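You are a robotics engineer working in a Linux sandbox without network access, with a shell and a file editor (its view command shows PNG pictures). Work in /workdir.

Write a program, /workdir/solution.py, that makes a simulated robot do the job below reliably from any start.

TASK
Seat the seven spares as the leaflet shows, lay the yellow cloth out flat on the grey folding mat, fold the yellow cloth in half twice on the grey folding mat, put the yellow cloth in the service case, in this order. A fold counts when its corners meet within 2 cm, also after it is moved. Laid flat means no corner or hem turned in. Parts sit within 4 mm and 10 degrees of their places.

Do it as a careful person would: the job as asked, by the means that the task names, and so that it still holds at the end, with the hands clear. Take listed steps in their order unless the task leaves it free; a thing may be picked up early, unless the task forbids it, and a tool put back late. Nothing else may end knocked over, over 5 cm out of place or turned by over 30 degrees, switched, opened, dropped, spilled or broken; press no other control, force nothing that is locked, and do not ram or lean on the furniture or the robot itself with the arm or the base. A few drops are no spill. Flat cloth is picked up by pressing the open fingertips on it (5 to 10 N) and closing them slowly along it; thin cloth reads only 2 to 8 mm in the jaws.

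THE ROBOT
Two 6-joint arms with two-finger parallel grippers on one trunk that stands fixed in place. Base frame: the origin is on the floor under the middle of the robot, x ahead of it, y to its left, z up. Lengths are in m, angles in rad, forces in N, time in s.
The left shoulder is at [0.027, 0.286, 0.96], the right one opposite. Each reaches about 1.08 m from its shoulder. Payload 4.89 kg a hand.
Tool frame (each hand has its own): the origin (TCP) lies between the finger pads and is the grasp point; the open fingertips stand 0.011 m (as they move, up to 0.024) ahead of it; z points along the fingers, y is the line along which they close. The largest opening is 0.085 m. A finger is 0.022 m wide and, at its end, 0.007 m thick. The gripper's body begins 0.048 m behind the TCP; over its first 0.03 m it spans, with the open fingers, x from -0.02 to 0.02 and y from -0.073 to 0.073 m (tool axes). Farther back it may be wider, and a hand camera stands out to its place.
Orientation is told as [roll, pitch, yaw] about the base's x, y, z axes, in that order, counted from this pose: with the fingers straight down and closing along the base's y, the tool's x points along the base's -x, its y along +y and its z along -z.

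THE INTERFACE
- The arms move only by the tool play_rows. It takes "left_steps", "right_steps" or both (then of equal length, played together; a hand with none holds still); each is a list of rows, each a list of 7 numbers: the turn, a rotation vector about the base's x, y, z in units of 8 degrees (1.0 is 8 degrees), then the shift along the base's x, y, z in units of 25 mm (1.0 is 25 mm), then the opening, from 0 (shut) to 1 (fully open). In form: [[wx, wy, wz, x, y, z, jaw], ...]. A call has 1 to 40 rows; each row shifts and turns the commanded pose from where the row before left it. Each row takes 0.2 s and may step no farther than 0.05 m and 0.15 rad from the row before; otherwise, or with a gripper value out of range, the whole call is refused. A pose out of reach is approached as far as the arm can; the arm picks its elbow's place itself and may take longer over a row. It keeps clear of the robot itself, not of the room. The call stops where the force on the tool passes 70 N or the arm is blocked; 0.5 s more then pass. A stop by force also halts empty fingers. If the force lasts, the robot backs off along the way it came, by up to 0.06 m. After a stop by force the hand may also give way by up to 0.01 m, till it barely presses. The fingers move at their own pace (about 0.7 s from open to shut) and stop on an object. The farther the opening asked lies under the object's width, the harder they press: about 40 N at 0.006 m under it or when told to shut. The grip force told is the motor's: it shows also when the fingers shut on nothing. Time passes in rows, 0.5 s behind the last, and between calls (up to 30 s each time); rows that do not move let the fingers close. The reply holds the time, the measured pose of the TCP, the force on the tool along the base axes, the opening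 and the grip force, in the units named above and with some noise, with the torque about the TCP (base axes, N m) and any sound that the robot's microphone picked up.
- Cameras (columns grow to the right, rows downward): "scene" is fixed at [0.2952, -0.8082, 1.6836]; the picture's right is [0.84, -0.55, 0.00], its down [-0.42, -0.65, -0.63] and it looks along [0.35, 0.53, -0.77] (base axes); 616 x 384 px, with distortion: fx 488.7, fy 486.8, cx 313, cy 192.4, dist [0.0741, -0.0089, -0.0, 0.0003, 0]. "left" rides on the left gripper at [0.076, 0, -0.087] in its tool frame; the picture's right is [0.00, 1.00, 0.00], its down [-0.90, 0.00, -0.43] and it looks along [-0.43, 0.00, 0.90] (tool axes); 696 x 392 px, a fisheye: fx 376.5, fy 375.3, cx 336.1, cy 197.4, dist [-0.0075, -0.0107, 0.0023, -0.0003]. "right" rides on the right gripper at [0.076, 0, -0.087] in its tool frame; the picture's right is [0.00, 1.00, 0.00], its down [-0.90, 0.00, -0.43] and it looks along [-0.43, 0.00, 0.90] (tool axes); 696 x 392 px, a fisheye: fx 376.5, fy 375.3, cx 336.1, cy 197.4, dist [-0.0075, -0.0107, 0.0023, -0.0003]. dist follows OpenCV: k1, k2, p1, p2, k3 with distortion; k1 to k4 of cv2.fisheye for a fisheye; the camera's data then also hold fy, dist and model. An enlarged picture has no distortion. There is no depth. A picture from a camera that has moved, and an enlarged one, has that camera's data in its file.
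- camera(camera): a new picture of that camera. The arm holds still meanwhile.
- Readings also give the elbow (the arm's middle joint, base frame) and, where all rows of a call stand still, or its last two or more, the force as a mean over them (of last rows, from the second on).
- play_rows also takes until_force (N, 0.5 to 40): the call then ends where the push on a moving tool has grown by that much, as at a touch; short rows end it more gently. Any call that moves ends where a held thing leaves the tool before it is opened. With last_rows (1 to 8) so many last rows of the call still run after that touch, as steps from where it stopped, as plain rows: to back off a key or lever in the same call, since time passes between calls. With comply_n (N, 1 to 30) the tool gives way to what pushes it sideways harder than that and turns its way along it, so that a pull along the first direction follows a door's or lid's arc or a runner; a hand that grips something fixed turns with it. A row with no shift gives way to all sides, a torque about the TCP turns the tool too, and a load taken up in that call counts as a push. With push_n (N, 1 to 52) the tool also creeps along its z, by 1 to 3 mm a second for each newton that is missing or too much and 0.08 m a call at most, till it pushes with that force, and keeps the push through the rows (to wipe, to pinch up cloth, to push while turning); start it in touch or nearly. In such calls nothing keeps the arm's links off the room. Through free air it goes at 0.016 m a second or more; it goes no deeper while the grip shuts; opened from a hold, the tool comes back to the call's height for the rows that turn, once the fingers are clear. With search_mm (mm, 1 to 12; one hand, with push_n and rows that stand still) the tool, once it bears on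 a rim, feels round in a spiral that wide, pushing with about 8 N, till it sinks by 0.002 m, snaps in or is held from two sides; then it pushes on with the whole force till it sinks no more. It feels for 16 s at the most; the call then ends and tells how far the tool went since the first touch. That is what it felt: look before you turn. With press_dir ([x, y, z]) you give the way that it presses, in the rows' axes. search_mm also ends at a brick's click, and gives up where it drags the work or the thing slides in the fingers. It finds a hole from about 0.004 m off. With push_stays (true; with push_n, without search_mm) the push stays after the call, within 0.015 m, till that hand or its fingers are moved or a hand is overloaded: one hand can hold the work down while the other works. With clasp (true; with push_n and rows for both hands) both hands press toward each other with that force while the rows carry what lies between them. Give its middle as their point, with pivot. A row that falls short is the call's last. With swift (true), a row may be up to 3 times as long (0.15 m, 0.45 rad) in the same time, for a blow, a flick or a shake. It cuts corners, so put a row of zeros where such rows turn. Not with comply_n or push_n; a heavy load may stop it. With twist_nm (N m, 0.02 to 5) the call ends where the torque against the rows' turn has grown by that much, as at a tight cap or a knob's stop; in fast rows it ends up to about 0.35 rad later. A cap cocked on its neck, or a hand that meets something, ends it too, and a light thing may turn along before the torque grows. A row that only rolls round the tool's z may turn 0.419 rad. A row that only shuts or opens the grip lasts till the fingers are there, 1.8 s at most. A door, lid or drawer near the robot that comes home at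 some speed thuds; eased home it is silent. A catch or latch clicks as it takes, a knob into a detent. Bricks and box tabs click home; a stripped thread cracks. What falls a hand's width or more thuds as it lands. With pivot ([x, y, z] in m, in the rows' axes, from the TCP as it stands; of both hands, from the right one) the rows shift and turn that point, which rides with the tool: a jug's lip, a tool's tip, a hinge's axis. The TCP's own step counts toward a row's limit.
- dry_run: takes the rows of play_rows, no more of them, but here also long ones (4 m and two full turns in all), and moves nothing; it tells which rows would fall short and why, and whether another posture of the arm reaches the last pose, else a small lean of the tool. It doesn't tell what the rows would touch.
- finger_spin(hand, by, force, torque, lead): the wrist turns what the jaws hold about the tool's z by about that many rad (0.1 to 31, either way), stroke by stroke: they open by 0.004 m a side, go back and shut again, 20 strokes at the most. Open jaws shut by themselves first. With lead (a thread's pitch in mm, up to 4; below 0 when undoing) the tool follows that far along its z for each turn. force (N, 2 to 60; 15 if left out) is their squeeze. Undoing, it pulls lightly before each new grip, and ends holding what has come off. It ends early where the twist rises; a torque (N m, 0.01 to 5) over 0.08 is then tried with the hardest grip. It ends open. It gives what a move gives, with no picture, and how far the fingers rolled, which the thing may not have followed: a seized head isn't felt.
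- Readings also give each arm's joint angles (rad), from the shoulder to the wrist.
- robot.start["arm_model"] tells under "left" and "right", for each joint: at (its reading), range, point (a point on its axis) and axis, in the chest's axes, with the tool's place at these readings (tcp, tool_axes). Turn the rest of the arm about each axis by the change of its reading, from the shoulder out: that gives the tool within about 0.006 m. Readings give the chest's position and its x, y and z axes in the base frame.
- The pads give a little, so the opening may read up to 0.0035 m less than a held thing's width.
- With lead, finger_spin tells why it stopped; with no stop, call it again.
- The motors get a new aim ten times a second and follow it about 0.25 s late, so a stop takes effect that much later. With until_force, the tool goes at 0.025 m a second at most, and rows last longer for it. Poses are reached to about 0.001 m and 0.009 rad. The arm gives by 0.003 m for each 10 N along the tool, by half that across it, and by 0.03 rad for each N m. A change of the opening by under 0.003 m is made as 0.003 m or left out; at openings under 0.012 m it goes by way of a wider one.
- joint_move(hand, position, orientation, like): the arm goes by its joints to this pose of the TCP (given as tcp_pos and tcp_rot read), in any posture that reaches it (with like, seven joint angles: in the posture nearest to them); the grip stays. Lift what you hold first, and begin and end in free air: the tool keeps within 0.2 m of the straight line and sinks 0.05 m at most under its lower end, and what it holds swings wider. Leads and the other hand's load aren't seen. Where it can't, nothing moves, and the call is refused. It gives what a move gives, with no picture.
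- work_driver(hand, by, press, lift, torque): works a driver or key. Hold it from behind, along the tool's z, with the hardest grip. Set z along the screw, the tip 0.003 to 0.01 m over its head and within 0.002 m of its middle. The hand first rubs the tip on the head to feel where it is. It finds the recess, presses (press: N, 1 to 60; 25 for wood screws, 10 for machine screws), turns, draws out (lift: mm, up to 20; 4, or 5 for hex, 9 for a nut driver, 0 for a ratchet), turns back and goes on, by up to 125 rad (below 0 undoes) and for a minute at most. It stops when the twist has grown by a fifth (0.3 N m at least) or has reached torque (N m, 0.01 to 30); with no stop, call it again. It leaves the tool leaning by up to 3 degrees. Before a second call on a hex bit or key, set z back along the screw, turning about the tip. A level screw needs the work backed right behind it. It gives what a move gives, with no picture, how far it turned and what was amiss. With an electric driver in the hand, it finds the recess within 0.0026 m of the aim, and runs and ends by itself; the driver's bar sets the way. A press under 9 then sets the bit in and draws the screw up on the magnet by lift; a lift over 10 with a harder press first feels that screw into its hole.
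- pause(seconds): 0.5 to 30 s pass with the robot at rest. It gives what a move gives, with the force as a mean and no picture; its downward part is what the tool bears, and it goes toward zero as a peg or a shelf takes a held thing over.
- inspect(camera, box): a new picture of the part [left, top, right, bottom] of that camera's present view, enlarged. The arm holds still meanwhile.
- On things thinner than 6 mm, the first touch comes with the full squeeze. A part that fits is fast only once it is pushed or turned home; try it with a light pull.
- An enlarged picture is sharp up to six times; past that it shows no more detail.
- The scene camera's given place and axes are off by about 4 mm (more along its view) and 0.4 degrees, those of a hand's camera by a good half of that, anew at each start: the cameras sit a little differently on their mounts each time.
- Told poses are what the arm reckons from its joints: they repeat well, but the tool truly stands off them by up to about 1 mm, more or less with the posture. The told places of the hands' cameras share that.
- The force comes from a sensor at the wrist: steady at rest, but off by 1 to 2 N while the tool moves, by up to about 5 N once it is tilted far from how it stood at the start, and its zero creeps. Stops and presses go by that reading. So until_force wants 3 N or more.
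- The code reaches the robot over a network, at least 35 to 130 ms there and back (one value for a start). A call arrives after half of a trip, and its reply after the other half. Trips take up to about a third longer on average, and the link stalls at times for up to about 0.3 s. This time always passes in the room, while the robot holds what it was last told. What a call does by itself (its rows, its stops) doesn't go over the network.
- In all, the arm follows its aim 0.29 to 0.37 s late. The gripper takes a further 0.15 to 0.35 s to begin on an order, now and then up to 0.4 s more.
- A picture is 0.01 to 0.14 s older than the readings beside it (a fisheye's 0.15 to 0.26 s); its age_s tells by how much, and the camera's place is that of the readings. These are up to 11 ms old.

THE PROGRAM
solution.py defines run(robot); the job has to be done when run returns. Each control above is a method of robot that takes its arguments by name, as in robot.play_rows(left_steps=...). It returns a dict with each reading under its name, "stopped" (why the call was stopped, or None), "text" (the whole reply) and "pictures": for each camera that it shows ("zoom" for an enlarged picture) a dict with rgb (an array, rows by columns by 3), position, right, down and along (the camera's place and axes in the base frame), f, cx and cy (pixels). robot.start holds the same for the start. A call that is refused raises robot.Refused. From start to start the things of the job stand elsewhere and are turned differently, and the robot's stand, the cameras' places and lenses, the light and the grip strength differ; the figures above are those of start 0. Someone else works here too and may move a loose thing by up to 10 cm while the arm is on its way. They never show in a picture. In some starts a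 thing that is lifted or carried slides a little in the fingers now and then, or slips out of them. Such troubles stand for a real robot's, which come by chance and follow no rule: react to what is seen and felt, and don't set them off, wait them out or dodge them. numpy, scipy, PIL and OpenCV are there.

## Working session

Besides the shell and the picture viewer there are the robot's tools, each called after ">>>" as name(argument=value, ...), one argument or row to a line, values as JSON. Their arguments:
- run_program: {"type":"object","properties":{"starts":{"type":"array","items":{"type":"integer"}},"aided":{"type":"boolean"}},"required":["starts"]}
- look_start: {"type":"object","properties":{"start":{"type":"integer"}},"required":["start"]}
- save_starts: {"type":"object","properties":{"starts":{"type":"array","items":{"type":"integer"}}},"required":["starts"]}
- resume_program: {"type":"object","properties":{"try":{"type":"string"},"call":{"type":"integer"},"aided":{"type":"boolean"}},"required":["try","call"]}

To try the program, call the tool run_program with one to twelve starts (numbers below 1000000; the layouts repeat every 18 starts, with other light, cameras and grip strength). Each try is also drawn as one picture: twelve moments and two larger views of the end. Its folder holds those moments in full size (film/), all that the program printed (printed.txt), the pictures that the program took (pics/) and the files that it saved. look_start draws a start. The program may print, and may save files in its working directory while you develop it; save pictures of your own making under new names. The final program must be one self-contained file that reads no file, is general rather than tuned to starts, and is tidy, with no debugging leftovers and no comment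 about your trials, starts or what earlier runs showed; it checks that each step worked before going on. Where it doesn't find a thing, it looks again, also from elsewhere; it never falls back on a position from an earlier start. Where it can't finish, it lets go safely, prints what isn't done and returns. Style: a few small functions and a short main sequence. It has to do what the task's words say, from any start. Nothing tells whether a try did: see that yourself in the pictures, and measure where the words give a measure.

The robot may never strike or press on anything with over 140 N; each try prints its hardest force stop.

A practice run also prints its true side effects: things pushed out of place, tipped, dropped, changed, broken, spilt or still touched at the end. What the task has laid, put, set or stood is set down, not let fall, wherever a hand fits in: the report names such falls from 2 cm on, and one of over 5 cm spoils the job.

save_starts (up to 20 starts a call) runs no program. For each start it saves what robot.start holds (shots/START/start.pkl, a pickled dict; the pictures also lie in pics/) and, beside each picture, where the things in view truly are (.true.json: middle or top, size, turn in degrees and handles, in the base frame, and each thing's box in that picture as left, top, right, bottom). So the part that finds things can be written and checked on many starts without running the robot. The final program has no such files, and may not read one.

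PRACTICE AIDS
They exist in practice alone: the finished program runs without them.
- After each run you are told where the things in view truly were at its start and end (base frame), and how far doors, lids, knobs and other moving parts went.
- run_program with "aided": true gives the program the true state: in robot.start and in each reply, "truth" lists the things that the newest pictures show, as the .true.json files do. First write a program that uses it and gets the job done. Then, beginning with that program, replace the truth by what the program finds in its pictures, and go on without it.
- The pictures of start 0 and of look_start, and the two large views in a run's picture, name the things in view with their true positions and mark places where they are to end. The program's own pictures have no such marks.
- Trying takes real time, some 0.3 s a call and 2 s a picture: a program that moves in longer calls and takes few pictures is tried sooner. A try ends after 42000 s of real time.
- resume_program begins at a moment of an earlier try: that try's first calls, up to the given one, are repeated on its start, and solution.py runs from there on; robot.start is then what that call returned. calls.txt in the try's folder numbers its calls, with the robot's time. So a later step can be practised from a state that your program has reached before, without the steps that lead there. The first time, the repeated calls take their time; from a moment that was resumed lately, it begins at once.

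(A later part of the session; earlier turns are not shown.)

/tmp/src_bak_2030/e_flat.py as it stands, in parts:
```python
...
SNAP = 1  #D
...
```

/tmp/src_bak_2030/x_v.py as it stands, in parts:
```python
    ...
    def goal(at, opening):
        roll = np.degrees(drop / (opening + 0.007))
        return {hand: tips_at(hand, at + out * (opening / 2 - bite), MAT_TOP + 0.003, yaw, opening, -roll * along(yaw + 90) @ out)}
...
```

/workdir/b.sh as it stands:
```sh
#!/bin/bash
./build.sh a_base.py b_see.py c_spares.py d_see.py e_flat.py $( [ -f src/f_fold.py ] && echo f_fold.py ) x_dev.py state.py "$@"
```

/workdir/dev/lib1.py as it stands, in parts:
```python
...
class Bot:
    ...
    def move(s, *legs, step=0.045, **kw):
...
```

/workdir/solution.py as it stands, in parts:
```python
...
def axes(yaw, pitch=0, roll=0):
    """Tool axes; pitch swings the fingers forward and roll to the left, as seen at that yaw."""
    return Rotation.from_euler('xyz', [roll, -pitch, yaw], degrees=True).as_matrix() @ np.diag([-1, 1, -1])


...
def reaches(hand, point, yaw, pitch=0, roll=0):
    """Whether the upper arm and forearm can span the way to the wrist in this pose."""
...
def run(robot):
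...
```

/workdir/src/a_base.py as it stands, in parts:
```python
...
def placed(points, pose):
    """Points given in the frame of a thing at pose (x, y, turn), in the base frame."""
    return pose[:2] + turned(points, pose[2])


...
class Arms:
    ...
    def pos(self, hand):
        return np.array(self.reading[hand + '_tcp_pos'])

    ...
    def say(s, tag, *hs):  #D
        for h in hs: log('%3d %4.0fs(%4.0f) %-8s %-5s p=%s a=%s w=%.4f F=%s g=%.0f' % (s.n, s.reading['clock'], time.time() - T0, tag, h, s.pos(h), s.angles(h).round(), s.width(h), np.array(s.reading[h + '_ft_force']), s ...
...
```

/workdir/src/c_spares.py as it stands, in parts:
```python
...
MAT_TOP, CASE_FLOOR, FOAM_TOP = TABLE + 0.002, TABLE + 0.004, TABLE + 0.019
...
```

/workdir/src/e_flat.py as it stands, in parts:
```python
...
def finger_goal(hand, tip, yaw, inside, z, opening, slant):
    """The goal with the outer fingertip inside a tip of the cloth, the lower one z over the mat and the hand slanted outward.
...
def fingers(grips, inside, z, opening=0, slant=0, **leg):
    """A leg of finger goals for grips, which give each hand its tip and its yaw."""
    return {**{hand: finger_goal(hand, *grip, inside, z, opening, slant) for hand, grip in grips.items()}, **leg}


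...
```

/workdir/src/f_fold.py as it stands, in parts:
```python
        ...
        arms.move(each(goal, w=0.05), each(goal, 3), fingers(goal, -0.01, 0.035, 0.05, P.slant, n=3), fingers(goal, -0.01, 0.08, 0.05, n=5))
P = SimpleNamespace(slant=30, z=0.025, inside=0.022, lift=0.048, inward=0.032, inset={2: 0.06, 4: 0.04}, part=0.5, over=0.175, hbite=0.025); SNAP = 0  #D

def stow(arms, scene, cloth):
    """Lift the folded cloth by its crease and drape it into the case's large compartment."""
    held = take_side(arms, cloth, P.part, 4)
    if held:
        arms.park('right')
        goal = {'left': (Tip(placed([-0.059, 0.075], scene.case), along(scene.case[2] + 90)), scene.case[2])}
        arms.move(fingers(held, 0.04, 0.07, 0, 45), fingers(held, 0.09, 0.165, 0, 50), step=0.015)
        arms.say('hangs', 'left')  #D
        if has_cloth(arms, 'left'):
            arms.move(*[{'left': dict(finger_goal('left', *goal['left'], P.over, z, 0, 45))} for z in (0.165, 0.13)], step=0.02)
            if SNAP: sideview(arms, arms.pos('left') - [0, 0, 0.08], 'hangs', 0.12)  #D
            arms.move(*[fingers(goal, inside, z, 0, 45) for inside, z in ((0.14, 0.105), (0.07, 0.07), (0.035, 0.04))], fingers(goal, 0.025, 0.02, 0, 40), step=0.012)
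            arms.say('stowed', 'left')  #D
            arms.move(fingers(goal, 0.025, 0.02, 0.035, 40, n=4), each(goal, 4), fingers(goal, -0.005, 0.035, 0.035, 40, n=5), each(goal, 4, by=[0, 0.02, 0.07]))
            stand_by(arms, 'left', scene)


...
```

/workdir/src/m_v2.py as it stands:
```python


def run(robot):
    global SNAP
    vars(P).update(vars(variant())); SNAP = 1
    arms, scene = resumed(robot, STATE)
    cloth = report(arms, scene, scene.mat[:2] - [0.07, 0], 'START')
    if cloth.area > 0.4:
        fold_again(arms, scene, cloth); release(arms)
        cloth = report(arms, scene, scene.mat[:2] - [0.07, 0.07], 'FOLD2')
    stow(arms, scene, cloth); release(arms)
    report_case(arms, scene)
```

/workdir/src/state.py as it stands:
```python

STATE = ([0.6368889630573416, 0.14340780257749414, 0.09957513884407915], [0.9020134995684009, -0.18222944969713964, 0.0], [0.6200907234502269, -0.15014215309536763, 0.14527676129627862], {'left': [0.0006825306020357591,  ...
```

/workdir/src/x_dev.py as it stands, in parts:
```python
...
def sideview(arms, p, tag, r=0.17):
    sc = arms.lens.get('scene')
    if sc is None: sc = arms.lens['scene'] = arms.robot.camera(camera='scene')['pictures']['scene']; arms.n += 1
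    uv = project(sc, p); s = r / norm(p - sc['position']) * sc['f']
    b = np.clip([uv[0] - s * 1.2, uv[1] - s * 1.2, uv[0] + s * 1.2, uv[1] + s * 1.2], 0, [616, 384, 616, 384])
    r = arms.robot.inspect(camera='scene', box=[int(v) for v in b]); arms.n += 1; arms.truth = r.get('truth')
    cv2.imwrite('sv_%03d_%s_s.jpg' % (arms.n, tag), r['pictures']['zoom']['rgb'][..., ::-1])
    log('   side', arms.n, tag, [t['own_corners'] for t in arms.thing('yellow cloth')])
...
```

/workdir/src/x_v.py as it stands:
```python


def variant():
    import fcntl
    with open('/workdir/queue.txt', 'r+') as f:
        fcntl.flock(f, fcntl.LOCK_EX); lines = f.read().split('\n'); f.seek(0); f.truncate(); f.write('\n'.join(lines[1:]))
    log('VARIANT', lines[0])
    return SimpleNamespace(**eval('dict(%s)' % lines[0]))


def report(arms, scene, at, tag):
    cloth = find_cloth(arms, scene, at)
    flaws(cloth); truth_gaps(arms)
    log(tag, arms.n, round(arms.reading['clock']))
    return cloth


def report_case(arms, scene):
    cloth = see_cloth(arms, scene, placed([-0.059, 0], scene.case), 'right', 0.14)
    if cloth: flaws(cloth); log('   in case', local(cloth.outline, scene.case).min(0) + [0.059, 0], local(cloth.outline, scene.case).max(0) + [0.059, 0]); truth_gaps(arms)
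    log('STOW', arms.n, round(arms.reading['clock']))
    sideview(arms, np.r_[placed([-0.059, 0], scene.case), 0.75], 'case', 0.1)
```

```bash
cd /workdir; cat src/b_see.py; cat src/c_spares.py
```

```text
# ---------------------------------------------------------------- pictures

def trued(pic, mount):
    """The picture with its camera's place and axes corrected by mount (a turn and a shift)."""
    frame = np.array([pic['right'], pic['down'], pic['along']]).T
    right, down, ahead = (frame @ Rotation.from_rotvec(mount[:3]).as_matrix()).T
    return dict(pic, right=right, down=down, along=ahead, position=pic['position'] + frame @ mount[3:])


def project(pic, points):
    frame = np.array([pic['right'], pic['down'], pic['along']]).T
    x, y, z = np.moveaxis((np.asarray(points, float) - pic['position']) @ frame, -1, 0)
    if pic.get('model') == 'fisheye':
        r = np.hypot(x, y) + 1e-12
        angle = np.arctan2(r, z)
        scale = angle * np.polyval([*pic['dist'][::-1], 1], angle ** 2) / r
    else:
        scale = 1 / np.maximum(z, 1e-6)
    return np.stack([pic['cx'] + pic['f'] * x * scale, pic['cy'] + pic.get('fy', pic['f']) * y * scale], -1)


def unproject(pic, pixel, z):
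    """Where the ray through a pixel of an enlarged picture meets height z."""
    ray = (pixel - [pic['cx'], pic['cy']]) / pic['f'] @ np.array([pic['right'], pic['down']]) + pic['along']
    return pic['position'] + ray * (z - pic['position'][2]) / ray[2]


def sample(pic, places, z):
    """The colours at a grid of places (x, y) at height z, NaN where unseen."""
    u, v = np.moveaxis(project(pic, np.dstack([places, np.full(places.shape[:2], z)])), -1, 0).astype(np.float32)
    return cv2.remap(pic['rgb'].astype(np.float32), u, v, cv2.INTER_LINEAR, borderValue=(np.nan,) * 3)


def grid(mid, half, px):
    """Places px apart round mid: rows along x, columns along y."""
    n = round(half / px)
    return mid[:2] + np.dstack(np.mgrid[-n:n + 1, -n:n + 1]) * px


def blur(image, sigma):
    return cv2.GaussianBlur(image, (0, 0), sigma)


def paint(image, colour):
    """How surely each pixel has a colour, from 0 to 1."""
    red, green, blue = np.moveaxis(np.log(image + 12), -1, 0)
    a, b = red - green, blue - green
    grey = (0.2 - abs(a), 0.2 - abs(b), (a + b) / 2 + 0.13)
    margins = {'green': (-0.05 - a, -0.04 - b, a + 0.7), 'red': (a - 1.1,), 'blue': (-0.5 - a, b - 0.05),
               'orange': (a - 0.08, 1 - a, -0.35 - b), 'brown': (a - 0.05, -0.25 - b),
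               'amber': (a - 0.05, 0.6 - a, -0.85 - b), 'yellow': (a + 0.02, 0.45 - a, -0.6 - b),
               'pale': (0.18 - abs(a), b + 0.45, green - 5), 'grey': grey, 'dark': (*grey, 5.2 - green),
               'white': ((green - 5.22) / 6, 0.25 - abs(a)), 'black': ((4.5 - np.maximum(red, green)) / 18,)}[colour]
    return np.nan_to_num(np.clip(0.5 + 12 * np.min(margins, 0), 0, 1))


def edges(image):
    """Edge directions as complex numbers of twice their angle, about 1 long on a clear edge."""
    dx, dy = np.nan_to_num(np.gradient(np.atleast_3d(blur(np.log(image + 25), 1)), axis=(0, 1)))
    field = ((dx + 1j * dy) ** 2).sum(-1)
    return field / (2.5 * blur(abs(field), 3) + 0.002)


def foam_only(image):
    """One channel in which the foam's top stands out from both the dark walls and the orange floors of its pockets."""
    shade = image[..., 2:] - 0.55 * image[..., :1]
    return 100 * np.clip(shade / np.median(np.r_[shade[shade > 8], 25]), 0.4, 1.3)


def circle(radius, x=0, y=0):
    """Outlines are given in mm and kept as rows of (x, y, normal) in m."""
    out = along(np.arange(0, 360, 7.5)).T
    return np.c_[([x, y] + radius * out) / 1000, out]


def stroke(a, b):
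    dx, dy = unit(np.subtract(b, a))
    count = int(np.clip(norm(np.subtract(b, a)) / 2.5, 2, 14))
    return np.c_[np.linspace(a, b, count + 2)[1:-1] / 1000, np.tile([dy, -dx], (count, 1))]


def box(dx, dy, x=0, y=0):
    corners = np.array([[dx, dy], [-dx, dy], [-dx, -dy], [dx, -dy]]) + [x, y]
    return np.vstack([stroke(a, b) for a, b in zip(corners, np.roll(corners, -1, 0))])


def match(pics, marks, mid, reach, px, turns=(0,), floor=TABLE):
    """Scores for every turn and place near mid. A mark is (mm above floor, outline, 'edge', 'rim' or colour, weight)."""
    pad = int(max(norm(shape[:, :2]).max() for _, shape, _, _ in marks) / px) + 2
    half = round(reach / px)
    size = 2 * half + 1
    score, seen = np.zeros((len(turns), size, size), np.float32), np.zeros((size, size))
    for pic in pics:
        maps = {z: sample(pic, grid(mid, (half + pad) * px, px), floor + z / 1000) for z in {mark[0] for mark in marks}}
        fields = {}
        for z, shape, cue, weight in marks:
            if (z, cue) not in fields:
                image = foam_only(maps[z]) if cue == 'rim' else maps[z]
                fields[z, cue] = edges(image) if cue in ('edge', 'rim') else paint(image, cue)
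            field = fields[z, cue]
            for k, turn in enumerate(turns):
                cells = np.rint(turned(shape[:, :2], turn) / px).astype(int) + pad
                ways = (turned(shape[:, 2:], turn) @ [1, -1j]) ** 2 if np.iscomplexobj(field) else np.ones(len(shape))
                for (i, j), way in zip(cells, (ways * weight / len(shape)).tolist()):
                    score[k] += (field[i:i + size, j:j + size] * way).real
        seen += ~np.isnan(maps[z][pad:-pad, pad:-pad, 0])
    return score / np.maximum(seen, min(2, len(pics))) / sum(max(mark[3], 0) for mark in marks)


def locate(pics, marks, mid, reach, px, turns=(0,), floor=TABLE):
    """The best score near mid and its pose (x, y, turn)."""
    score = match(pics, marks, mid, reach, px, turns, floor)
    k, i, j = np.unravel_index(score.argmax(), score.shape)
    return score.max(), np.r_[mid[:2] + (np.array([i, j]) - round(reach / px)) * px, turns[k]]


def calibrate(pics, landmarks, pose, px):
    """How a camera truly sits on its hand, from a thing's landmarks (mark, place on it) in several views."""
    sightings = []
    for pic in pics:
        for mark, spot in landmarks:
            score, at = locate([pic], [mark], placed(spot, pose), 50 * px, px, (pose[2],))
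            z = TABLE + mark[0] / 1000
            if score > 0.3:
                sightings.append((pic, project(pic, [*at[:2], z]), z, spot))

    def misses(x):
        seen = [unproject(trued(pic, x[:6]), pixel, z)[:2] - placed(spot, x[6:]) for pic, pixel, z, spot in sightings]
        return np.r_[np.ravel(seen) / 0.0003, x[:3] / 0.004, x[3:6] / 0.0025]

    fit = least_squares(misses, np.r_[np.zeros(6), pose], loss='soft_l1', x_scale='jac')
    log('   calib', len(sightings), np.degrees(fit.x[:3]), fit.x[3:6] * 1000, fit.x[6:], np.median(abs(fit.fun)) * 0.3)  #D
    return fit.x[:6], fit.x[6:]


# ---------------------------------------------------------------- finding the mat, the case and the spares

# Per spare, in m: radius, height, width between the pads, height of the fingertips over its foot.
SPARES = {'filter': (0.012, 0.049, 0.024, 0.027), 'grease': (0.020, 0.045, 0.040, 0.024),
          'oil': (0.015, 0.085, 0.030, 0.030), 'shock': (0.010, 0.061, 0.016, 0.034),
          'relay': (0.019, 0.044, 0.028, 0.024), 'cup': (0.015, 0.043, 0.014, 0.026)}
# Its bands from foot to top, in mm: from, to, radius, colour.
BANDS = {'filter': [(0, 8, 12, 'black'), (8, 41, 11.5, 'amber'), (41, 49, 12, 'black')],
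         'grease': [(0, 34, 19.7, 'white'), (34, 45, 20, 'black')],
         'oil': [(0, 20, 15, 'white'), (20, 46, 15, 'red'), (46, 55, 13, 'white'), (61, 70, 8.4, 'red')],
         'shock': [(0, 28, 8, 'black'), (33, 45, 8, 'black'), (55, 61, 6, 'white')],
         'relay': [(0, 7, 14, 'black'), (7, 44, 13.5, 'orange')],
         'cup': [(0, 26, 13.5, 'blue'), (26, 38, 8.3, 'brown')]}
LOOKS = {
    ('filter', 'upright'): [(45, circle(12), 'edge', 2), (49, circle(7), 'dark', 1), (25, circle(9), 'green', -1),
                            (49, circle(17), 'dark', -0.4), (49, circle(4), 'pale', -1)],
    ('grease', 'upright'): [(40, circle(20), 'edge', 1.5), (45, circle(16), 'grey', 1), (45, circle(4), 'pale', 0.5),
                            (20, circle(16), 'green', -1), (45, circle(16), 'pale', -0.7)],
    ('oil', 'upright'): [(48, circle(15), 'edge', 1), (67, circle(8.4), 'edge', 1), (70, circle(6), 'red', 1),
                         (53, circle(12.5), 'pale', 0.6), (20, circle(11), 'green', -1)],
    ('shock', 'upright'): [(58, circle(6), 'edge', 2), (61, circle(3.5), 'pale', 1), (61, circle(9), 'pale', -0.7),
                           (20, circle(5), 'green', -1), (20, circle(6), 'brown', -1), (20, circle(6), 'blue', -1)],
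    ('relay', 'upright'): [(43, box(13.4, 13.4), 'edge', 2), (44, box(10, 10), 'orange', 1),
                           (22, circle(10), 'green', -1), (30, circle(28), 'orange', -0.4)],
    ('cup', 'upright'): [(19, circle(14), 'edge', 1), (43, circle(4.3), 'edge', 0.5), (19, circle(12), 'blue', 1.2),
                         (37, circle(5), 'blue', -0.6), (37, circle(5), 'green', -1)],
    ('grease', 'inverted'): [(42, circle(19.7), 'edge', 2), (45, circle(15), 'pale', 1), (45, circle(5), 'dark', -1)],
    ('relay', 'inverted'): [(42, box(14, 14), 'edge', 2), (44, box(10, 10), 'dark', 1), (44, box(18, 18), 'dark', -1)]}


def lying_looks(name):
    """Marks of a spare on its side, about its middle, with its top toward +x."""
    axis, middle = max(band[2] for band in BANDS[name]), SPARES[name][1] * 500
    marks = []
    for a, b, r, colour in BANDS[name]:
        a, b, top = a - middle, b - middle, axis + 0.95 * r
        sides = [np.vstack([stroke((a, y), (b, y)) for y in (-out, out)]) for out in (r, r + 5)]
        ends = np.vstack([stroke((x, -0.6 * r), (x, 0.6 * r)) for x in (a, b)])
        marks += [(top if name == 'relay' else axis, sides[0], 'edge', (b - a) / 25), (top, ends, 'edge', 0.7),
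                  (top, box(0.35 * (b - a), 0.55 * r, (a + b) / 2), colour, 1), (axis, sides[1], colour, -0.4)]
    return marks


LOOKS.update({(name, 'lying'): lying_looks(name) for name in SPARES})
LOOKS['cup', 'lying'][0] = (14, stroke((-19, -14), (-19, 14)), 'blue', 1)
LOOKS['cup', 'lying'] += [(14, box(17, 18, -8), 'blue', -1)]
LOOKS['grease', 'lying'] += [(38, box(3, 14, 17), 'white', -1), (38, box(14, 12, -6), 'white', 1)]
# The leaflet's order, with each pocket's place on the case (mm) and its outline.
POCKETS = [('filter', (122.5, -62), circle(13.4)), ('grease', (119.5, 0), circle(21.4)),
           ('oil', (122.5, 62), circle(16.4)), ('shock', (64.5, -24), circle(9.4)),
           ('relay', (64.5, 23), box(15.4, 15.4)), ('cup', (66.5, -69), circle(16.4)), ('cup', (66.5, 69), circle(16.4))]
FOAM = [(19, shape + np.r_[spot, 0, 0] / 1000, 'rim', 1) for _, spot, shape in POCKETS]
CASE = [(22, box(152, 96), 'edge', 2), (10, box(70, 70, -59), 'orange', 1),
        (19, stroke((94, -80), (94, 80)), 'dark', 1), (0, box(175, 119), 'orange', -1)]
MAT = [(2, box(178, 178), 'edge', 1), (2, box(165, 165), 'grey', 1), (2, box(165, 165), 'green', -0.5),
       (0, box(190, 190), 'green', 0.5)]
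LEAFLET = [(0, stroke((0, -210), (0, 210)), 'edge', 1), (10, stroke((4, -205), (4, 205)), 'pale', 1),
           (0, stroke((-12, -200), (-12, 200)), 'pale', -0.7), (0, stroke((-12, -200), (-12, 200)), 'green', 0.5),
           *[(10, stroke((4, y - 8), (4, y + 8)), 'pale', 0.2 if abs(y) < 210 else -0.3) for y in (-220, -200, 200, 220)]]
MAT_TOP, CASE_FLOOR, FOAM_TOP = TABLE + 0.002, TABLE + 0.004, TABLE + 0.019
Spare = namedtuple('Spare', 'name pose state floor sure', defaults=('upright', TABLE, True))


def search(arms, hand, marks, name, near=None):
    """Find a large thing from high up, from elsewhere if the first view does not show it."""
    side = 1 if hand == 'left' else -1
    for x, y in (0.42, 0.25), (0.6, 0.2), (0.5, 0.45), (0.55, 0.02):
        arms.go(hand, dict(p=[x, side * y, TABLE + 0.46], yaw=0))
        mid, reach = (np.array([x + 0.2, side * y]), 0.45) if near is None else (near, 0.2)
        score, pose = locate([arms.look(hand)], marks, mid, reach, 0.003, range(-30, 31, 3))
        log('   search', name, score, pose)  #D
        if score > 0.6:
            return pose
    raise Unfinished(f'the {name} was not found')


def find_mat(arms):
    """Find the mat and calibrate the left camera on its corners."""
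    mat = search(arms, 'left', MAT, 'folding mat')
    pics = [arms.view('left', np.r_[mat[:2], MAT_TOP], 0.27, height, yaw, back=0.06)
            for height, yaw in ((0.36, 0), (0.36, 90), (0.22, 90), (0.22, -90), (0.36, -90))]
    _, mat = locate(pics, MAT[:1], mat, 0.015, 0.001, mat[2] + np.arange(-3, 3.1, 0.5))
    corners = [((2, np.vstack([stroke((-15 * a, 0), (-70 * a, 0)), stroke((0, -15 * b), (0, -70 * b))]), 'edge', 1),
                0.1775 * np.array([a, b])) for a in (1, -1) for b in (1, -1)]
    arms.mount['left'], mat = calibrate(pics, corners, mat, 0.0004)
    log('   mat', mat, [t['top'] for t in arms.thing('mat')])  #D
    return mat


def pocket(k, case):
    return np.r_[placed(np.divide(POCKETS[k][1], 1000), case), case[2]]


def foam_view(arms, case, height=0.17, yaw=0):
    return arms.view('right', np.r_[placed([0.094, 0], case), FOAM_TOP], 0.12, height, yaw, back=0)


def sight_case(pic, case, filled=0):
    """The case's pose from its rim and empty pockets, or None if they are not about where they were."""
    marks = FOAM[filled:] + [(24, box(152, 96), 'edge', 1)]
    score, rough = locate([pic], marks, case, 0.03, 0.0008, case[2] + np.arange(-6, 6.1, 1))
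    _, pose = locate([pic], marks, rough, 0.003, 0.00025, rough[2] + np.arange(-1.2, 1.3, 0.2))
    log('   case', round(score, 2), pose)  #D
    return pose if score > 0.4 else None


def find_case(arms, filled=0, case=None):
    """The case's pose; it is searched for if it is not where it last stood."""
    for yaw in 0, -90, 90, 0:
        rough = search(arms, 'right', CASE, 'service case') if case is None else case
        case = sight_case(foam_view(arms, rough, yaw=yaw), rough, filled)
        if case is not None:
            return case
    raise Unfinished('the pockets of the case were not found')


def calibrate_on_case(arms, case):
    pics = [foam_view(arms, case, height, yaw) for height, yaw in ((0.14, 0), (0.14, -90), (0.28, -90), (0.28, 90), (0.14, 90))]
    landmarks = [((19, shape, 'rim', 1), np.divide(spot, 1000)) for _, spot, shape in POCKETS]
    arms.mount['right'], case = calibrate(pics, landmarks, case, 0.0002)
    return case


def floor_at(places, scene):
    """The height of what a spare would lie on."""
    x, y = np.moveaxis(local(places, scene.case), -1, 0)
    in_case, on_mat = (abs(x) < 0.152) & (abs(y) < 0.096), abs(local(places, scene.mat)).max(-1) < 0.178
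    return np.select([in_case & (x > 0.035), in_case, on_mat], [FOAM_TOP, CASE_FLOOR, MAT_TOP], TABLE)


def off_limits(places, scene):
    """Where no loose spare can be: the leaflet, which has pictures of them, and the pockets already filled."""
    x, y = np.moveaxis(local(places, scene.leaflet), -1, 0)
    filled = [norm(places - pocket(k, scene.case)[:2]) < 0.012 for k in range(scene.filled)]
    return np.any([(x > -0.008) & (abs(y) < 0.228 + np.clip(x, 0, 0.06)), *filled], 0)
< truncated lines 273-320 >
... under = float(floor_at(at[:2], scene))
        fits = [(*locate(pics, marks, at, 0.03, 0.001, turns_of(*kind, 10), floor), kind, floor) for kind, marks in LOOKS.items()
                for floor in {under, min(under, CASE_FLOOR) if kind[1] == 'upright' else under}]
        score, pose, kind, floor = max(fits, key=lambda fit: fit[0] + 0.12 * (fit[2][0] == name))
        log('   examine', arms.n, name, pose, floor, ['%s %s %.2f' % (*f[2], f[0]) for f in sorted(fits, key=lambda f: -f[0])[:3]], [((t['centre'][:2] - pose[:2]) * 1000, t['tilt']) for t in arms.thing(name) if norm(t['centre'][:2] - pose[:2]) < 0.04])  #D
        if kind[0] != name or score < 0.4 or off_limits(pose[:2], scene):
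            return None
        if norm(pose[:2] - at[:2]) < 0.015 and floor_at(pose[:2], scene) == under:
            break
        at = pose
    turns = pose[2] + np.arange(-7.5, 7.6, 1.5) if len(turns_of(*kind, 10)) > 1 else (0,)
    _, pose = locate(pics, LOOKS[kind], pose, 0.002, 0.00025, turns, floor)
    if kind[1] != 'upright': pickle.dump((pics, name, kind, pose, floor, arms.truth), open('ex_%03d.pkl' % arms.n, 'wb'))  #D
    if kind == ('filter', 'lying'):
        pose[2] = filter_heading(pics, pose, floor)
    return Spare(name, pose, kind[1], floor, score > 0.55 or floor == TABLE)


def tries_at(at, failures):
    return sum(norm(at[:2] - failure[:2]) < 0.008 for failure in failures)


def find_spare(arms, scene, name, guesses, failures):
    """A spare at a guessed place or wherever it has got to, but not where three attempts have failed."""
    areas = [guess[:2] for guess in guesses[:1]]
    areas += list(placed([[0.03, -0.23], [0.03, 0.1], [0.03, -0.5], [0.28, -0.3], [0.03, 0.4]], scene.case))
    wider = (spare.pose for mid in areas for spare in spot_spares(arms, scene, mid, [name] * 4, fallen=True))
    for at in chain(guesses, wider):
        spare = tries_at(at, failures) < 3 and examine(arms, scene, name, at)
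        if spare and tries_at(spare.pose, failures) < 3:
            return spare
    raise Unfinished(f'the {name} was not found')


# ---------------------------------------------------------------- seating the spares

DROP = []  #D
def grip_height(name, floor):
    return floor + SPARES[name][3] + tip_ahead(SPARES[name][2])


def obstacles(scene):
    """Points (x, y, z) on the case's walls, the leaflet and the other spares."""
    walls = [np.linspace((x, -0.094), (x, 0.094), 40) for x in (-0.15, 0.035, 0.15)]
    walls += [np.linspace((-0.15, y), (0.15, y), 60) for y in (-0.094, 0.094)]
    points = [(*at, TABLE + 0.024) for at in placed(np.vstack(walls), scene.case)]
    points += [(*placed([0.36 * z, y], scene.leaflet), TABLE + z) for z in (0.03, 0.08, 0.14) for y in np.linspace(-0.22, 0.22, 45)]
    seated = [Spare(POCKETS[k][0], pocket(k, scene.case), floor=CASE_FLOOR) for k in range(scene.filled)]
    for name, pose, _, floor, _ in scene.loose + seated:
        radius, height = SPARES[name][:2]
        for r, z in (radius, min(height, 0.024 if name == 'cup' else 0.058)), (0.008, height):
            points += [(*pose[:2] + r * along(a), floor + z) for a in range(0, 360, 20)]
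    return np.array(points)


def clearance(at, yaw, opening, tips, scene):
    """The least room round the open hand with its fingertips at height tips, up to 2 cm."""
    points = obstacles(scene)
    points = points[points[:, 2] > tips]
    x, y = abs(local(points, np.r_[at[:2], yaw])).T
    up = points[:, 2] - tips
    out = np.minimum(0.073, opening / 2 + np.interp(up, [0, 0.02, 0.04, 0.06], [0.008, 0.011, 0.026, 0.05]))
    return np.maximum(x - np.interp(up, [0.025, 0.04], [0.012, 0.02]), y - out).min(initial=0.02)


def best_yaw(spare, gap, scene):
    """The hand's yaw with the most room round a standing spare."""
    _, _, width, tips = SPARES[spare.name]
    yaws = wrap(spare.pose[2], 90) + np.array([-90, 0, 90]) if spare.name == 'relay' else np.arange(-90, 91, 10)
    return max(yaws[abs(yaws) < 105],
               key=lambda yaw: clearance(spare.pose, yaw, width + gap, spare.floor + tips - 0.003, scene) - 2e-5 * abs(yaw))


def holds(arms, name):
    return abs(arms.width('right') - SPARES[name][2]) < 0.0045


def let_go(arms, gap=0.01):
    arms.go('right', dict(w=min(OPEN, arms.width('right') + gap)))
    arms.go('right', dict(by=[0, 0, 0.09]), step=0.02)


def lower(arms, at, z, **goal):
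    """Lower the right hand until it feels something; gives how far over z that is."""
    arms.go('right', dict(p=[*at, z - 0.011], **goal), step=0.002, until_force=4)
    return arms.pos('right')[2] - z


def pick(arms, spare, scene):
    """Grip a standing spare, checking on the way down that it is still there; tells whether it is in the hand."""
    name, pose, _, floor, _ = spare
    _, height, width, _ = SPARES[name]
    arms.go('right', dict(p=[*pose[:2], TABLE + 0.15], yaw=best_yaw(spare, 0.018, scene), w=width + 0.018),
            dict(p=[*pose[:2], floor + min(height, 0.055) + 0.03]), step=0.03)
    pic = arms.look('right', np.r_[pose[:2], floor + 0.04], 0.04)
    still_there, _ = locate([pic], LOOKS[name, 'upright'], pose, 0.004, 0.0004, (pose[2],), floor)
    log('   still %.2f' % still_there)  #D
    if still_there > 0.15 and arms.go('right', dict(p=[*pose[:2], grip_height(name, floor)]), step=0.005, until_force=5):
        arms.go('right', dict(w=width - 0.012))
        arms.say('grip', 'right')  #D
        if holds(arms, name):
            return True
    let_go(arms)
    return False


def carry(arms, to, yaw, scene, radius, below):
    """Carry a spare that ends below under the hand over a point, as low as may be; tells whether it is still held."""
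    start, points, width = arms.pos('right')[:2], obstacles(scene), arms.width('right')

    def needed(via):
        path = np.vstack([np.linspace(start, via, 40), np.linspace(via, to, 40)])
        gap = norm(points[:, None, :2] - path).min(1)
        return max([TABLE + 0.024 + below, *points[gap < radius + 0.006, 2] + below,
                    *points[gap < width / 2 + 0.03, 2] + tip_ahead(width)]) + 0.012

    via = min([(start + to) / 2 + r * along(a) for r in (0, 0.04, 0.08) for a in range(90, 271, 45)], key=needed)
    z = needed(via)
    log('   carry foot %.3f' % (z - below - TABLE), via - (start + to) / 2)  #D
    for goal in dict(p=[*start, z]), dict(p=[*via, z], yaw=yaw), dict(p=[*to, z]):
        if not arms.go('right', goal, step=0.022) and arms.reading['stopped'] or arms.width('right') < arms.jaw['right'] + 0.004:
            arms.say('LOST', 'right')  #D
            return False
        if DROP and scene.filled not in DROP and np.random.default_rng(arms.n + int(start[0] * 1e5)).random() < (0.3 if goal['p'][0] == start[0] else 1):  #D
            DROP.append(scene.filled); arms.go('right', dict(by=[*(to - via) * 0.6 * (arms.n % 3 > 0) * ('yaw' in goal), 0.005], tilt=(25, 10))); arms.go('right', dict(w=0.07)); arms.go('right', dict(by=[0, 0, 0.03], tilt=(0, 0))); return False  #D
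    return True


def load(arms):
    """The force and torque on the right hand, at rest."""
    readings = [arms.robot.pause(seconds=0.5) for _ in range(2)]
    arms.n += 2  #D
    return np.mean([[r['right_mean force'], r['right_wrist_torque']] for r in readings], 0)


def insert(arms, name, at):
    """Lower the held spare into its pocket. Where it lands on the rim, the wrist's torque tells on which side."""
    z = grip_height(name, CASE_FLOOR)
    spots = at + np.array([r * along(a) for r, n in ((0, 1), (0.0017, 6), (0.0034, 12)) for a in np.arange(n) * 360 / n])
    odds = -norm(spots - at) / 0.002
    for _ in range(5):
        spot = spots[odds.argmax()]
        arms.go('right', dict(p=[*spot, z + 0.024]), step=0.015)
        free = load(arms)
        high = lower(arms, spot, z)
        arms.say('down %.1f' % (high * 1000), 'right')  #D
        if high > 0.003 and holds(arms, name):
            arms.move({'right': {}, 'n': 6}, push_n=7, push_stays=True)
            force, torque = load(arms) - free
            contact = (np.array([-torque[1], torque[0]]) - (z - CASE_FLOOR) * force[:2]) / max(force[2], 5)
            arms.say('push %.1f' % ((arms.pos('right')[2] - z) * 1000), 'right'); log('     lever', contact * 1000)  #D
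            if name == 'filter' or norm(contact) < 0.004:
                arms.move({'right': {}, 'n': 6}, push_n=25)
                arms.say('firm %.1f' % ((arms.pos('right')[2] - z) * 1000), 'right')  #D
            odds -= 10 * (norm(spots - spot) < 0.001) + (spots - spot) @ contact / (norm(spots - spot) + 0.001) / 0.005
        if not holds(arms, name) or arms.pos('right')[2] - z < 0.0095:
            return holds(arms, name)
    return False


def press_home(arms, name, at):
    """Press a spare to the floor of its pocket with the shut fingers; tells whether its top ends at the right height."""
    z = CASE_FLOOR + SPARES[name][1] + tip_ahead(0)
    arms.go('right', dict(p=[*at, z + 0.035], w=0), dict(p=[*at, z + 0.016]), step=0.015)
    high = lower(arms, at, z)
    for force in 20, 35, 50:
        arms.say('top %.1f' % (high * 1000), 'right')  #D
        if high > 0.0015:
            arms.move({'right': {}, 'n': 8}, push_n=force)
            arms.go('right', dict(p=[*at, z + high + 0.003]))
            high = lower(arms, at, z)
        else: break  #D
    arms.go('right', dict(by=[0, 0, 0.06]), step=0.02)
    return -0.008 < high < 0.003


def seat(arms, spare, scene):
    """Bring a standing spare into the next pocket; tells whether it sits. If it will not go in, it is put back."""
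    name, target = spare.name, pocket(scene.filled, scene.case)
    if norm(spare.pose[:2] - target[:2]) < 0.003 and spare.floor == CASE_FLOOR:
        return press_home(arms, name, target[:2])
    if not pick(arms, spare, scene):
        return False
    home_yaw, yaw = arms.angles('right')[0], best_yaw(Spare(name, target, floor=CASE_FLOOR), 0.01, scene)
    size = SPARES[name][0], grip_height(name, 0)
    inserted = carry(arms, target[:2], yaw, scene, *size) and insert(arms, name, target[:2])
    if not inserted and holds(arms, name) and carry(arms, spare.pose[:2], home_yaw, scene, *size):
        lower(arms, spare.pose[:2], grip_height(name, spare.floor))
    let_go(arms)
    return inserted and press_home(arms, name, target[:2])


def fetch(arms, spare, scene, bench, tries):
    """Lay a fallen spare along the bench, a free spot of the mat; tells whether the grip found it."""
    name, pose, state, floor, _ = spare
    height, across = SPARES[name][1], max(band[2] for band in BANDS[name]) / 500
    tips = floor + (0.003 if state == 'lying' else height - 0.018)
    grips = [(placed([x * height, 0], pose), 0, across + 0.014) for x in (0, -0.2, 0.2, -0.45, 0.45)]
    if height < 0.07:
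        length = height if state == 'lying' else across
        grips[3:3] = [(placed([0, y], pose), 90, length + 0.014) for y in (0, -0.008, 0.008)]
    grips.sort(key=lambda grip: -min(0.002, clearance(grip[0], pose[2] + grip[1], grip[2], tips + 0.003, scene)))
    at, turn, opening = grips[2 * tries]
    arms.go('right', dict(p=[*at, TABLE + 0.15], yaw=wrap(pose[2] + turn + 25, 180) - 25, w=opening), dict(p=[*at, tips + 0.06]))
    arms.go('right', dict(p=[*at, tips + tip_ahead(opening - 0.02)]), step=0.004, until_force=5)
    z = arms.pos('right')[2] - floor
    arms.go('right', dict(w=0))
    arms.say('fetch', 'right')  #D
    gripped = arms.width('right') > 0.006
    if gripped and carry(arms, bench[:2], bench[2] + turn, scene, height / 2 + norm(at - pose[:2]), z):
        arms.go('right', dict(p=[*bench[:2], MAT_TOP + z + 0.02]), step=0.02)
        lower(arms, bench[:2], MAT_TOP + z)
    let_go(arms, 0.016)
    return gripped


def roll_over(arms, spare, yaw):
    """Turn a spare on the bench by a quarter turn: an inverted one onto its side, a lying one onto its foot."""
    name, pose, state, _, _ = spare
    radius, height, _, _ = SPARES[name]
    if state == 'lying':
        yaw, ahead, before, after = 35 + wrap(pose[2] - 35), 0.034 - height / 2, max(0.026, radius + 0.008), 0.034
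    else:
        ahead, before, after = 0.012, 0.036, radius + 0.012
    at = placed([ahead, 0], np.r_[pose[:2], yaw])
    arms.go('right', dict(p=[*at, TABLE + 0.12], yaw=yaw, w=2 * radius + 0.02), dict(tilt=(-50, 0)),
            dict(p=[*at, MAT_TOP + before + 0.04], tilt=(-50, 0)))
    arms.go('right', dict(p=[*at, MAT_TOP + before], tilt=(-50, 0)), step=0.004, until_force=5)
    arms.go('right', dict(w=0))
    arms.say('roll', 'right')  #D
    arms.go('right', dict(by=[0, 0, 0.025]), dict(p=[*at, MAT_TOP + after + 0.018], tilt=(40, 0)), step=0.015)
    lower(arms, at, MAT_TOP + after, tilt=(40, 0))
    arms.say('rolled', 'right')  #D
    let_go(arms, 0.03)
    arms.go('right', dict(p=[*at, TABLE + 0.15]))


def seat_next(arms, scene):
    """Seat the leaflet's next spare; if it has fallen over, it is first stood up on the mat."""
    names = [name for name, _, _ in POCKETS[scene.filled:]]
    bench = placed([-0.07, -0.055], scene.mat)
    bench = np.r_[bench, heading(bench - ARM_ROOT['right'][:2]) - 95]
    guesses, failures, stale = [], [], all(other.name != names[0] for other in scene.loose)
    for attempt in range(18):
        if stale:
            scene.loose, stale = spot_spares(arms, scene, placed([0.03, -0.23], scene.case), names), False
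        spare = find_spare(arms, scene, names[0], guesses + [other.pose for other in scene.loose if other.name == names[0]], failures)
        scene.loose = [other for other in scene.loose if norm(other.pose[:2] - spare.pose[:2]) > 0.02]
        period = 180 if spare.state == 'lying' else 90 if spare.name == 'relay' else 1
        if spare.state == 'upright':
            sits = seat(arms, spare, scene)
            log('SEAT', scene.filled, spare.name, attempt, sits)  #D
            guesses, stale, scene.filled = [arms.pos('right')], True, scene.filled + sits
            scene.case = find_case(arms, scene.filled, scene.case)
            if sits:
                return
            failures += [spare.pose] * (1 if spare.sure else 2)
            continue
        if norm(spare.pose[:2] - bench[:2]) < 0.04 and abs(wrap(spare.pose[2] - bench[2], period)) < 11:
            roll_over(arms, spare, bench[2])
        elif not fetch(arms, spare, scene, bench, tries_at(spare.pose, failures)):
            failures += [spare.pose] * (1 if spare.sure else 2)
        guesses = [arms.pos('right')]
    raise Unfinished(f'the {names[0]} could not be seated')


def survey(arms):
    """Find the mat, the leaflet and the case, and calibrate both hand cameras on them."""
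    arms.move({hand: dict(by=[0, 0, TABLE + 0.46 - arms.pos(hand)[2]]) for hand in HANDS})
    arms.park('right')
    mat = find_mat(arms)
    arms.park('left')
    case = calibrate_on_case(arms, find_case(arms))
    leaflet = search(arms, 'right', LEAFLET, 'leaflet', placed([0.36, 0.03], case))
    return SimpleNamespace(mat=mat, leaflet=leaflet, case=case, loose=[], filled=0)
```

```bash
cd /workdir; cat src/m_spares.py; cat dev/state.py; ls dev; ls runs | tail -30; cat dev/sheet.py dev/tail.py dev/tops.py
```

```text
def run(robot):
    arms = Arms(robot)
    try:
        scene = survey(arms)
        
        while scene.filled < len(POCKETS):
            seat_next(arms, scene)
    except Unfinished as e:
        print('not done:', e)
    except Exception:  #D
        import traceback; log(traceback.format_exc()); print('BUG')  #D
    arms.say('end', 'right')  #D
import pickle, sys, numpy as np
m = pickle.load(open('runs/%s/scene.pkl' % sys.argv[1], 'rb'))
open('src/state.py', 'w').write('\nSTATE = %r\n' % ((m[0].tolist(), m[1].tolist(), m[2].tolist(), {h: v.tolist() for h, v in m[3].items()}),))
cal0.py
cal1.py
col.py
e1.py
e2.py
e3.py
e4.py
e5.py
e6.py
e7.py
e8.py
e9.py
flat1.py
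flat2.py
lib0.py
lib1.py
lib2.py
pin.py
prof.py
see.py
sheet.py
sl.py
sp.py
state.py
t1.py
t10.py
t11.py
t2.py
t3.py
t4.py
t5.py
t6.py
t7.py
t8.py
t9.py
tail.py
tops.py
vis0.py
zs.py
040_start8
040_start9
041_start5
042_start5
043_start5
044_start0
044_start13
044_start17
044_start2
044_start3
044_start5
045_start5
046_start5
047_start5
048_start5
049_start5
050_start2
051_start2
052_start2
053_start2
054_start2
055_start2
056_start2
057_start2
058_start2
059_start2
060_start2
061_start2
062_start2
063_start2
import sys, cv2, numpy as np, glob, os
def sheet(files, cols, w, out='/tmp/a.png', h=None):
    ims = []
    for f in files:
        im = cv2.imread(f) if isinstance(f, str) else f
        s = w / im.shape[1]
        if h: s = min(s, h / im.shape[0])
        im = cv2.resize(im, None, fx=s, fy=s, interpolation=cv2.INTER_AREA if s < 1 else cv2.INTER_CUBIC)
        if isinstance(f, str):
            t = '/'.join(f.split('/')[-3::2])[:-4] if f.count('/') > 1 else f
            cv2.putText(im, t, (3, 14), 0, 0.45, (0, 0, 0), 3); cv2.putText(im, t, (3, 14), 0, 0.45, (255, 255, 255), 1)
        ims.append(im)
    rows = []
    for i in range(0, len(ims), cols):
        r = ims[i:i + cols]; H = max(x.shape[0] for x in r)
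        row = np.zeros((H, w * cols, 3), np.uint8)
        for j, x in enumerate(r): row[:x.shape[0], j * w:j * w + min(w, x.shape[1])] = x[:, :w]
        rows.append(row)
    cv2.imwrite(out, np.vstack(rows))
if __name__ == '__main__':
    sheet(sys.argv[3:], int(sys.argv[1]), int(sys.argv[2]))
import sys, glob
sys.path.insert(0, 'dev'); from sheet import sheet
import cv2, numpy as np
run, n = sys.argv[1], int(sys.argv[2]); files = []
for s in sys.argv[3:]:
    f = sorted(glob.glob('runs/%s_start%s/sv_*.jpg' % (run, s)))[-n:]
    ims = []
    for x in f:
        im = cv2.resize(cv2.imread(x), (360, 360), interpolation=cv2.INTER_AREA); cv2.putText(im, s + ':' + x.split('sv_')[1][:-4], (3, 22), 0, 0.8, (255, 255, 255), 2); ims.append(im)
    files += [np.zeros((360, 360, 3), np.uint8)] * (n - len(ims)) + ims
sheet(files, n, min(300, 1800 // n))
import sys, glob, cv2, numpy as np
sys.path.insert(0,'dev'); from sheet import sheet
run, size = sys.argv[1], int(sys.argv[2]); ims=[]
for a in sys.argv[3:]:
    s, *r = a.split(':'); lo, hi = (int(r[0]), int(r[1])) if r else (0, 9999)
    for x in sorted(glob.glob('runs/%s_start%s/sv_*_left.jpg'%(run,s))+glob.glob('runs/%s_start%s/sv_*_right.jpg'%(run,s))):
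        n=int(x.split('sv_')[1][:3])
        if lo<=n<=hi:
            im=cv2.resize(cv2.imread(x),(size,size),interpolation=cv2.INTER_AREA); cv2.putText(im,'%s:%d'%(s,n),(3,18),0,0.6,(255,255,255),2); ims.append(im)
sheet(ims,1800//size,size)
```

```bash
cd /workdir; sed -n 136,186p src/c_spares.py; cat > /tmp/r1.py <<'E'
import re
src=open('/workdir/solution.py').read()
exec(src.split('def run(')[0])
mats={0:(0.688,-0.007),1:(0.788,0.143),2:(0.638,0.143),3:(0.788,0.093),4:(0.738,-0.007),7:(0.738,0.043),8:(0.788,-0.007),17:(0.488,0.143)}
for k,m in mats.items():
    c=np.array(m)+[-0.018-0.059,-0.293]
    out=[]
    for slant in (45,55,65,75,85):
        best=None
        for over in np.arange(0.1,0.35,0.005):
            fr=axes(0,0,-slant)
            p=np.r_[c+[0,0.075-over],MAT_TOP+0.16]-fr[:,2]*0.0245
            if reaches('left',p,0,0,-slant): best=over
        out.append(best and round(best,3))
    print(k,out)
E
python3 /tmp/r1.py; grep -h "GAPS\|side\|shut\|hangs\|stowed" runs/06[123]_start2/log.txt | cut -c1-220
```

```text
    filled = [norm(places - pocket(k, scene.case)[:2]) < 0.012 for k in range(scene.filled)]
    return np.any([(x > -0.008) & (abs(y) < 0.228 + np.clip(x, 0, 0.06)), *filled], 0)


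def turns_of(name, state, step):
    return np.arange(0, 360 if state == 'lying' else 90 if name == 'relay' else 1, step)


def spot_spares(arms, scene, mid, names, fallen=False):
    """Likely places of the named spares, best first, from three views round mid; fallen also seeks toppled ones."""
    pics = [arms.view('right', np.r_[mid + [dx, dy], TABLE], 0.27, 0.38, yaw, 5)
            for dx, dy, yaw in ((0.04, 0.05, 55), (-0.04, 0, 0), (0.04, -0.02, -55))]
    pickle.dump((pics, mid, scene.case, names, arms.truth), open('fs_%03d.pkl' % arms.n, 'wb'))  #D
    half, px = (0.27, 0.0015) if fallen else (0.36, 0.0012)
    places = grid(mid, half, px)
    floors = floor_at(places, scene)
    on_table = match(pics, [(0, circle(30), 'green', 1)], mid, half, px)[0] > 0.3
    free = (on_table | fallen & (floors > TABLE)) & ~off_limits(places, scene)
    scores = {name: np.max([match(pics, marks, mid, half, px, turns_of(*kind, 15), floor).max(0) * (abs(floors - floor) < 0.01)
                            for kind, marks in LOOKS.items() if kind[0] == name and (fallen or kind[1] == 'upright')
                            for floor in (TABLE, FOAM_TOP)[:1 + fallen]], 0) for name in set(names)}
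    found, names = [], list(names)
    while names:
        name = max(names, key=lambda name: (scores[name] * free).max())
        best = np.unravel_index((scores[name] * free).argmax(), free.shape)
        log('   spare', name, scores[name][best].round(2), places[best])  #D
        if (scores[name] * free)[best] > (0.3 if fallen else 0.4):
            found.append(Spare(name, np.r_[places[best], 0]))
            free &= norm(places - places[best]) > 0.025
        names.remove(name)
    return found


def filter_heading(pics, pose, floor):
    """Where a lying filter's top points: only at its foot a groove dims the end of the yellow paper."""
    strip = placed(np.dstack(np.meshgrid(np.arange(-0.021, 0.021, 0.0001), np.linspace(-0.003, 0.003, 20))), pose)
    vote = 0
    for pic in pics:
        yellow = np.nan_to_num(sample(pic, strip, floor + 0.0235).mean(0) @ [1, 0, -1])
        paper = yellow[yellow >= 0.3 * np.median(yellow)]
        vote += paper[-10:-2].mean() / paper[-30:-15].mean() - paper[2:10].mean() / paper[15:30].mean()
    log('   filter vote', vote)  #D
    return pose[2] + 180 * (vote < 0)


def examine(arms, scene, name, at):
    """The named spare near a point, exactly, from two close views; None if it is not there."""
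    for _ in range(2):
        pics = [arms.view('right', np.r_[at[:2], TABLE + 0.03], 0.075, 0.17, yaw, back=0) for yaw in (-50, 50)]
        under = float(floor_at(at[:2], scene))
        fits = [(*locate(pics, marks, at, 0.03, 0.001, turns_of(*kind, 10), floor), kind, floor) for kind, marks in LOOKS.items()
0 [np.float64(0.235), np.float64(0.255), np.float64(0.26), np.float64(0.245), np.float64(0.215)]
1 [np.float64(0.3), np.float64(0.32), np.float64(0.325), np.float64(0.305), np.float64(0.26)]
2 [np.float64(0.345), np.float64(0.345), np.float64(0.345), np.float64(0.345), np.float64(0.345)]
3 [np.float64(0.25), np.float64(0.27), np.float64(0.275), np.float64(0.255), np.float64(0.21)]
4 [np.float64(0.195), np.float64(0.215), np.float64(0.22), np.float64(0.205), np.float64(0.165)]
7 [np.float64(0.245), np.float64(0.265), np.float64(0.27), np.float64(0.255), np.float64(0.215)]
8 [np.float64(0.15), np.float64(0.17), np.float64(0.175), np.float64(0.155), np.float64(0.11)]
17 [np.float64(0.345), np.float64(0.345), np.float64(0.345), np.float64(0.345), np.float64(0.345)]
   flaws [] sides [0.1438 0.144  0.1382 0.1379] diag [0.198 0.2  ]
   GAPS [9, 7, 1, 6, 9, 7] 2d [8, 7, 0, 3, 8, 7] z [10.  7.  6.  5.] 0.27
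 11  557s( 210) shut     right p=[0.5274 0.1082 0.7689] a=[89.  1. -8.] w=0.0024 F=[-0.3  1.3  7.5] g=16
 20  574s( 295) shut     left  p=[0.5811 0.1404 0.7752] a=[ -1.  -0. -45.] w=0.0041 F=[ 3.7 -1.6  1. ] g=38
 25  586s( 363) hangs    left  p=[0.5799 0.0737 0.9241] a=[ -1.   0. -45.] w=0.0041 F=[ 3.1 -0.4  0. ] g=38
   side 28 hangs [[[0.597, -0.217, 0.755], [0.594, -0.216, 0.75], [0.592, -0.207, 0.745], [0.588, -0.193, 0.745]]]
 29  593s( 394) stowed   left  p=[ 0.5612 -0.0844  0.7859] a=[  0.   0. -40.] w=0.0041 F=[ 3.1 -1.3  1.5] g=38
   flaws [] sides [0.1436 0.1485 0.1385 0.1383] diag [0.2   0.202]
   GAPS [10, 17, 8, 20, 7, 23] 2d [7, 16, 8, 17, 3, 23] z [15.  7.  9.  4.] 0.26
   side 35 case [[[0.619, -0.217, 0.758], [0.616, -0.223, 0.75], [0.622, -0.218, 0.752], [0.626, -0.202, 0.747]]]
   flaws [] sides [0.1434 0.1443 0.1385 0.1379] diag [0.199 0.2  ]
   GAPS [9, 7, 1, 6, 9, 7] 2d [8, 7, 0, 3, 8, 7] z [10.  7.  6.  5.] 0.27
 11  553s(  33) shut     right p=[0.5261 0.1199 0.7727] a=[89.  1. -8.] w=0.0024 F=[-0.6  1.6  6.7] g=37
 20  574s( 152) shut     left  p=[0.5815 0.1399 0.7751] a=[ -1.  -0. -45.] w=0.0048 F=[ 4.  -1.3 -0.5] g=4
 24  584s( 207) hangs    left  p=[0.5798 0.0752 0.9275] a=[ -1.  -0. -50.] w=0.0048 F=[ 4.1 -0.7 -0.2] g=4
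   side 27 hangs [[[0.608, -0.283, 0.765], [0.6, -0.268, 0.749], [0.6, -0.258, 0.748], [0.599, -0.24, 0.765]]]
 28  593s( 252) stowed   left  p=[ 0.5617 -0.084   0.7855] a=[  0.   0. -40.] w=0.0048 F=[ 3.2 -1.   0.4] g=4
   flaws [] sides [0.145  0.1505 0.1387 0.1391] diag [0.202 0.203]
   GAPS [9, 25, 6, 22, 5, 29] 2d [8, 24, 6, 20, 4, 28] z [20. 17. 18. 10.] 0.27
   side 34 case [[[0.619, -0.214, 0.763], [0.617, -0.222, 0.76], [0.621, -0.218, 0.761], [0.62, -0.194, 0.753]]]
   flaws [] sides [0.1434 0.1443 0.1385 0.1379] diag [0.199 0.2  ]
   GAPS [9, 7, 1, 6, 9, 7] 2d [8, 7, 0, 3, 8, 7] z [10.  7.  6.  5.] 0.27
 11  557s(  63) shut     right p=[0.5208 0.1279 0.7699] a=[89.  0. -9.] w=0.0071 F=[-2.6  0.6  6.7] g=10
 20  579s( 186) shut     left  p=[0.5951 0.14   0.7766] a=[ -1.  -0. -45.] w=0.0031 F=[ 3.6 -1.  -0.5] g=15
 24  589s( 247) hangs    left  p=[0.5942 0.0739 0.9272] a=[ -1.  -0. -50.] w=0.0031 F=[ 3.8 -0.2  0.8] g=15
   side 27 hangs [[[0.613, -0.27, 0.768], [0.594, -0.271, 0.741], [0.597, -0.259, 0.741], [0.6, -0.255, 0.742]]]
 28  598s( 300) stowed   left  p=[ 0.561  -0.0848  0.7852] a=[  0.  -0. -40.] w=0.0031 F=[ 3.3 -0.8  0.7] g=15
   flaws [([0.62, -0.233], -50, 36), ([0.473, -0.213], -144, 25), ([0.545, -0.225], -100, 17)] sides [0.1524 0.154  0.1344 0.1357] diag [0.199 0.208]
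   GAPS [35, 6, 8, 25, 30, 11] 2d [35, 6, 8, 25, 30, 11] z [7. 7. 7. 5.] 0.27
   side 34 case [[[0.625, -0.206, 0.75], [0.602, -0.233, 0.75], [0.61, -0.232, 0.75], [0.61, -0.226, 0.748]]]
```

```bash
cd /workdir; python3 - <<'E'
s=open('src/f_fold.py').read()
old=s[s.index("            arms.move(*[{'left': dict(finger_goal('left', *goal['left'], P.over"):s.index("            arms.say('stowed', 'left')")]
new='''            arms.move(*[fingers(goal, inside, z, 0, 55) for inside, z in P.enter], step=0.015)
            if SNAP: sideview(arms, arms.pos('left') - [0, 0, 0.08], 'hangs', 0.12)  #D
            arms.move(*[fingers(goal, inside, z, 0, slant) for inside, z, slant in P.drape], fingers(goal, 0.025, 0.02, 0, 40), step=0.01)
'''
s=s.replace(old,new).replace("part=0.5, over=0.175, hbite=0.025)","part=0.5, hbite=0.025, enter=[(0.12, 0.165), (0.12, 0.132), (0.175, 0.13)], drape=[(0.172, 0.115, 55), (0.14, 0.108, 50), (0.1, 0.088, 45), (0.06, 0.06, 45), (0.035, 0.04, 45)])").replace("placed([-0.059, 0.075], scene.case)","placed([-0.059, 0.078], scene.case)")
open('src/f_fold.py','w').write(s)
E
cat > queue.txt <<'E'
inset={4:0.028}, lift=0.036, inward=0.036
inset={4:0.028}, lift=0.036, inward=0.036, enter=[(0.21,0.165),(0.21,0.13)], drape=[(0.17,0.115,55),(0.11,0.09,45),(0.06,0.06,45),(0.035,0.04,45)]
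E
./b.sh x_v.py m_v2.py
```

```text
1430 solution.py
```

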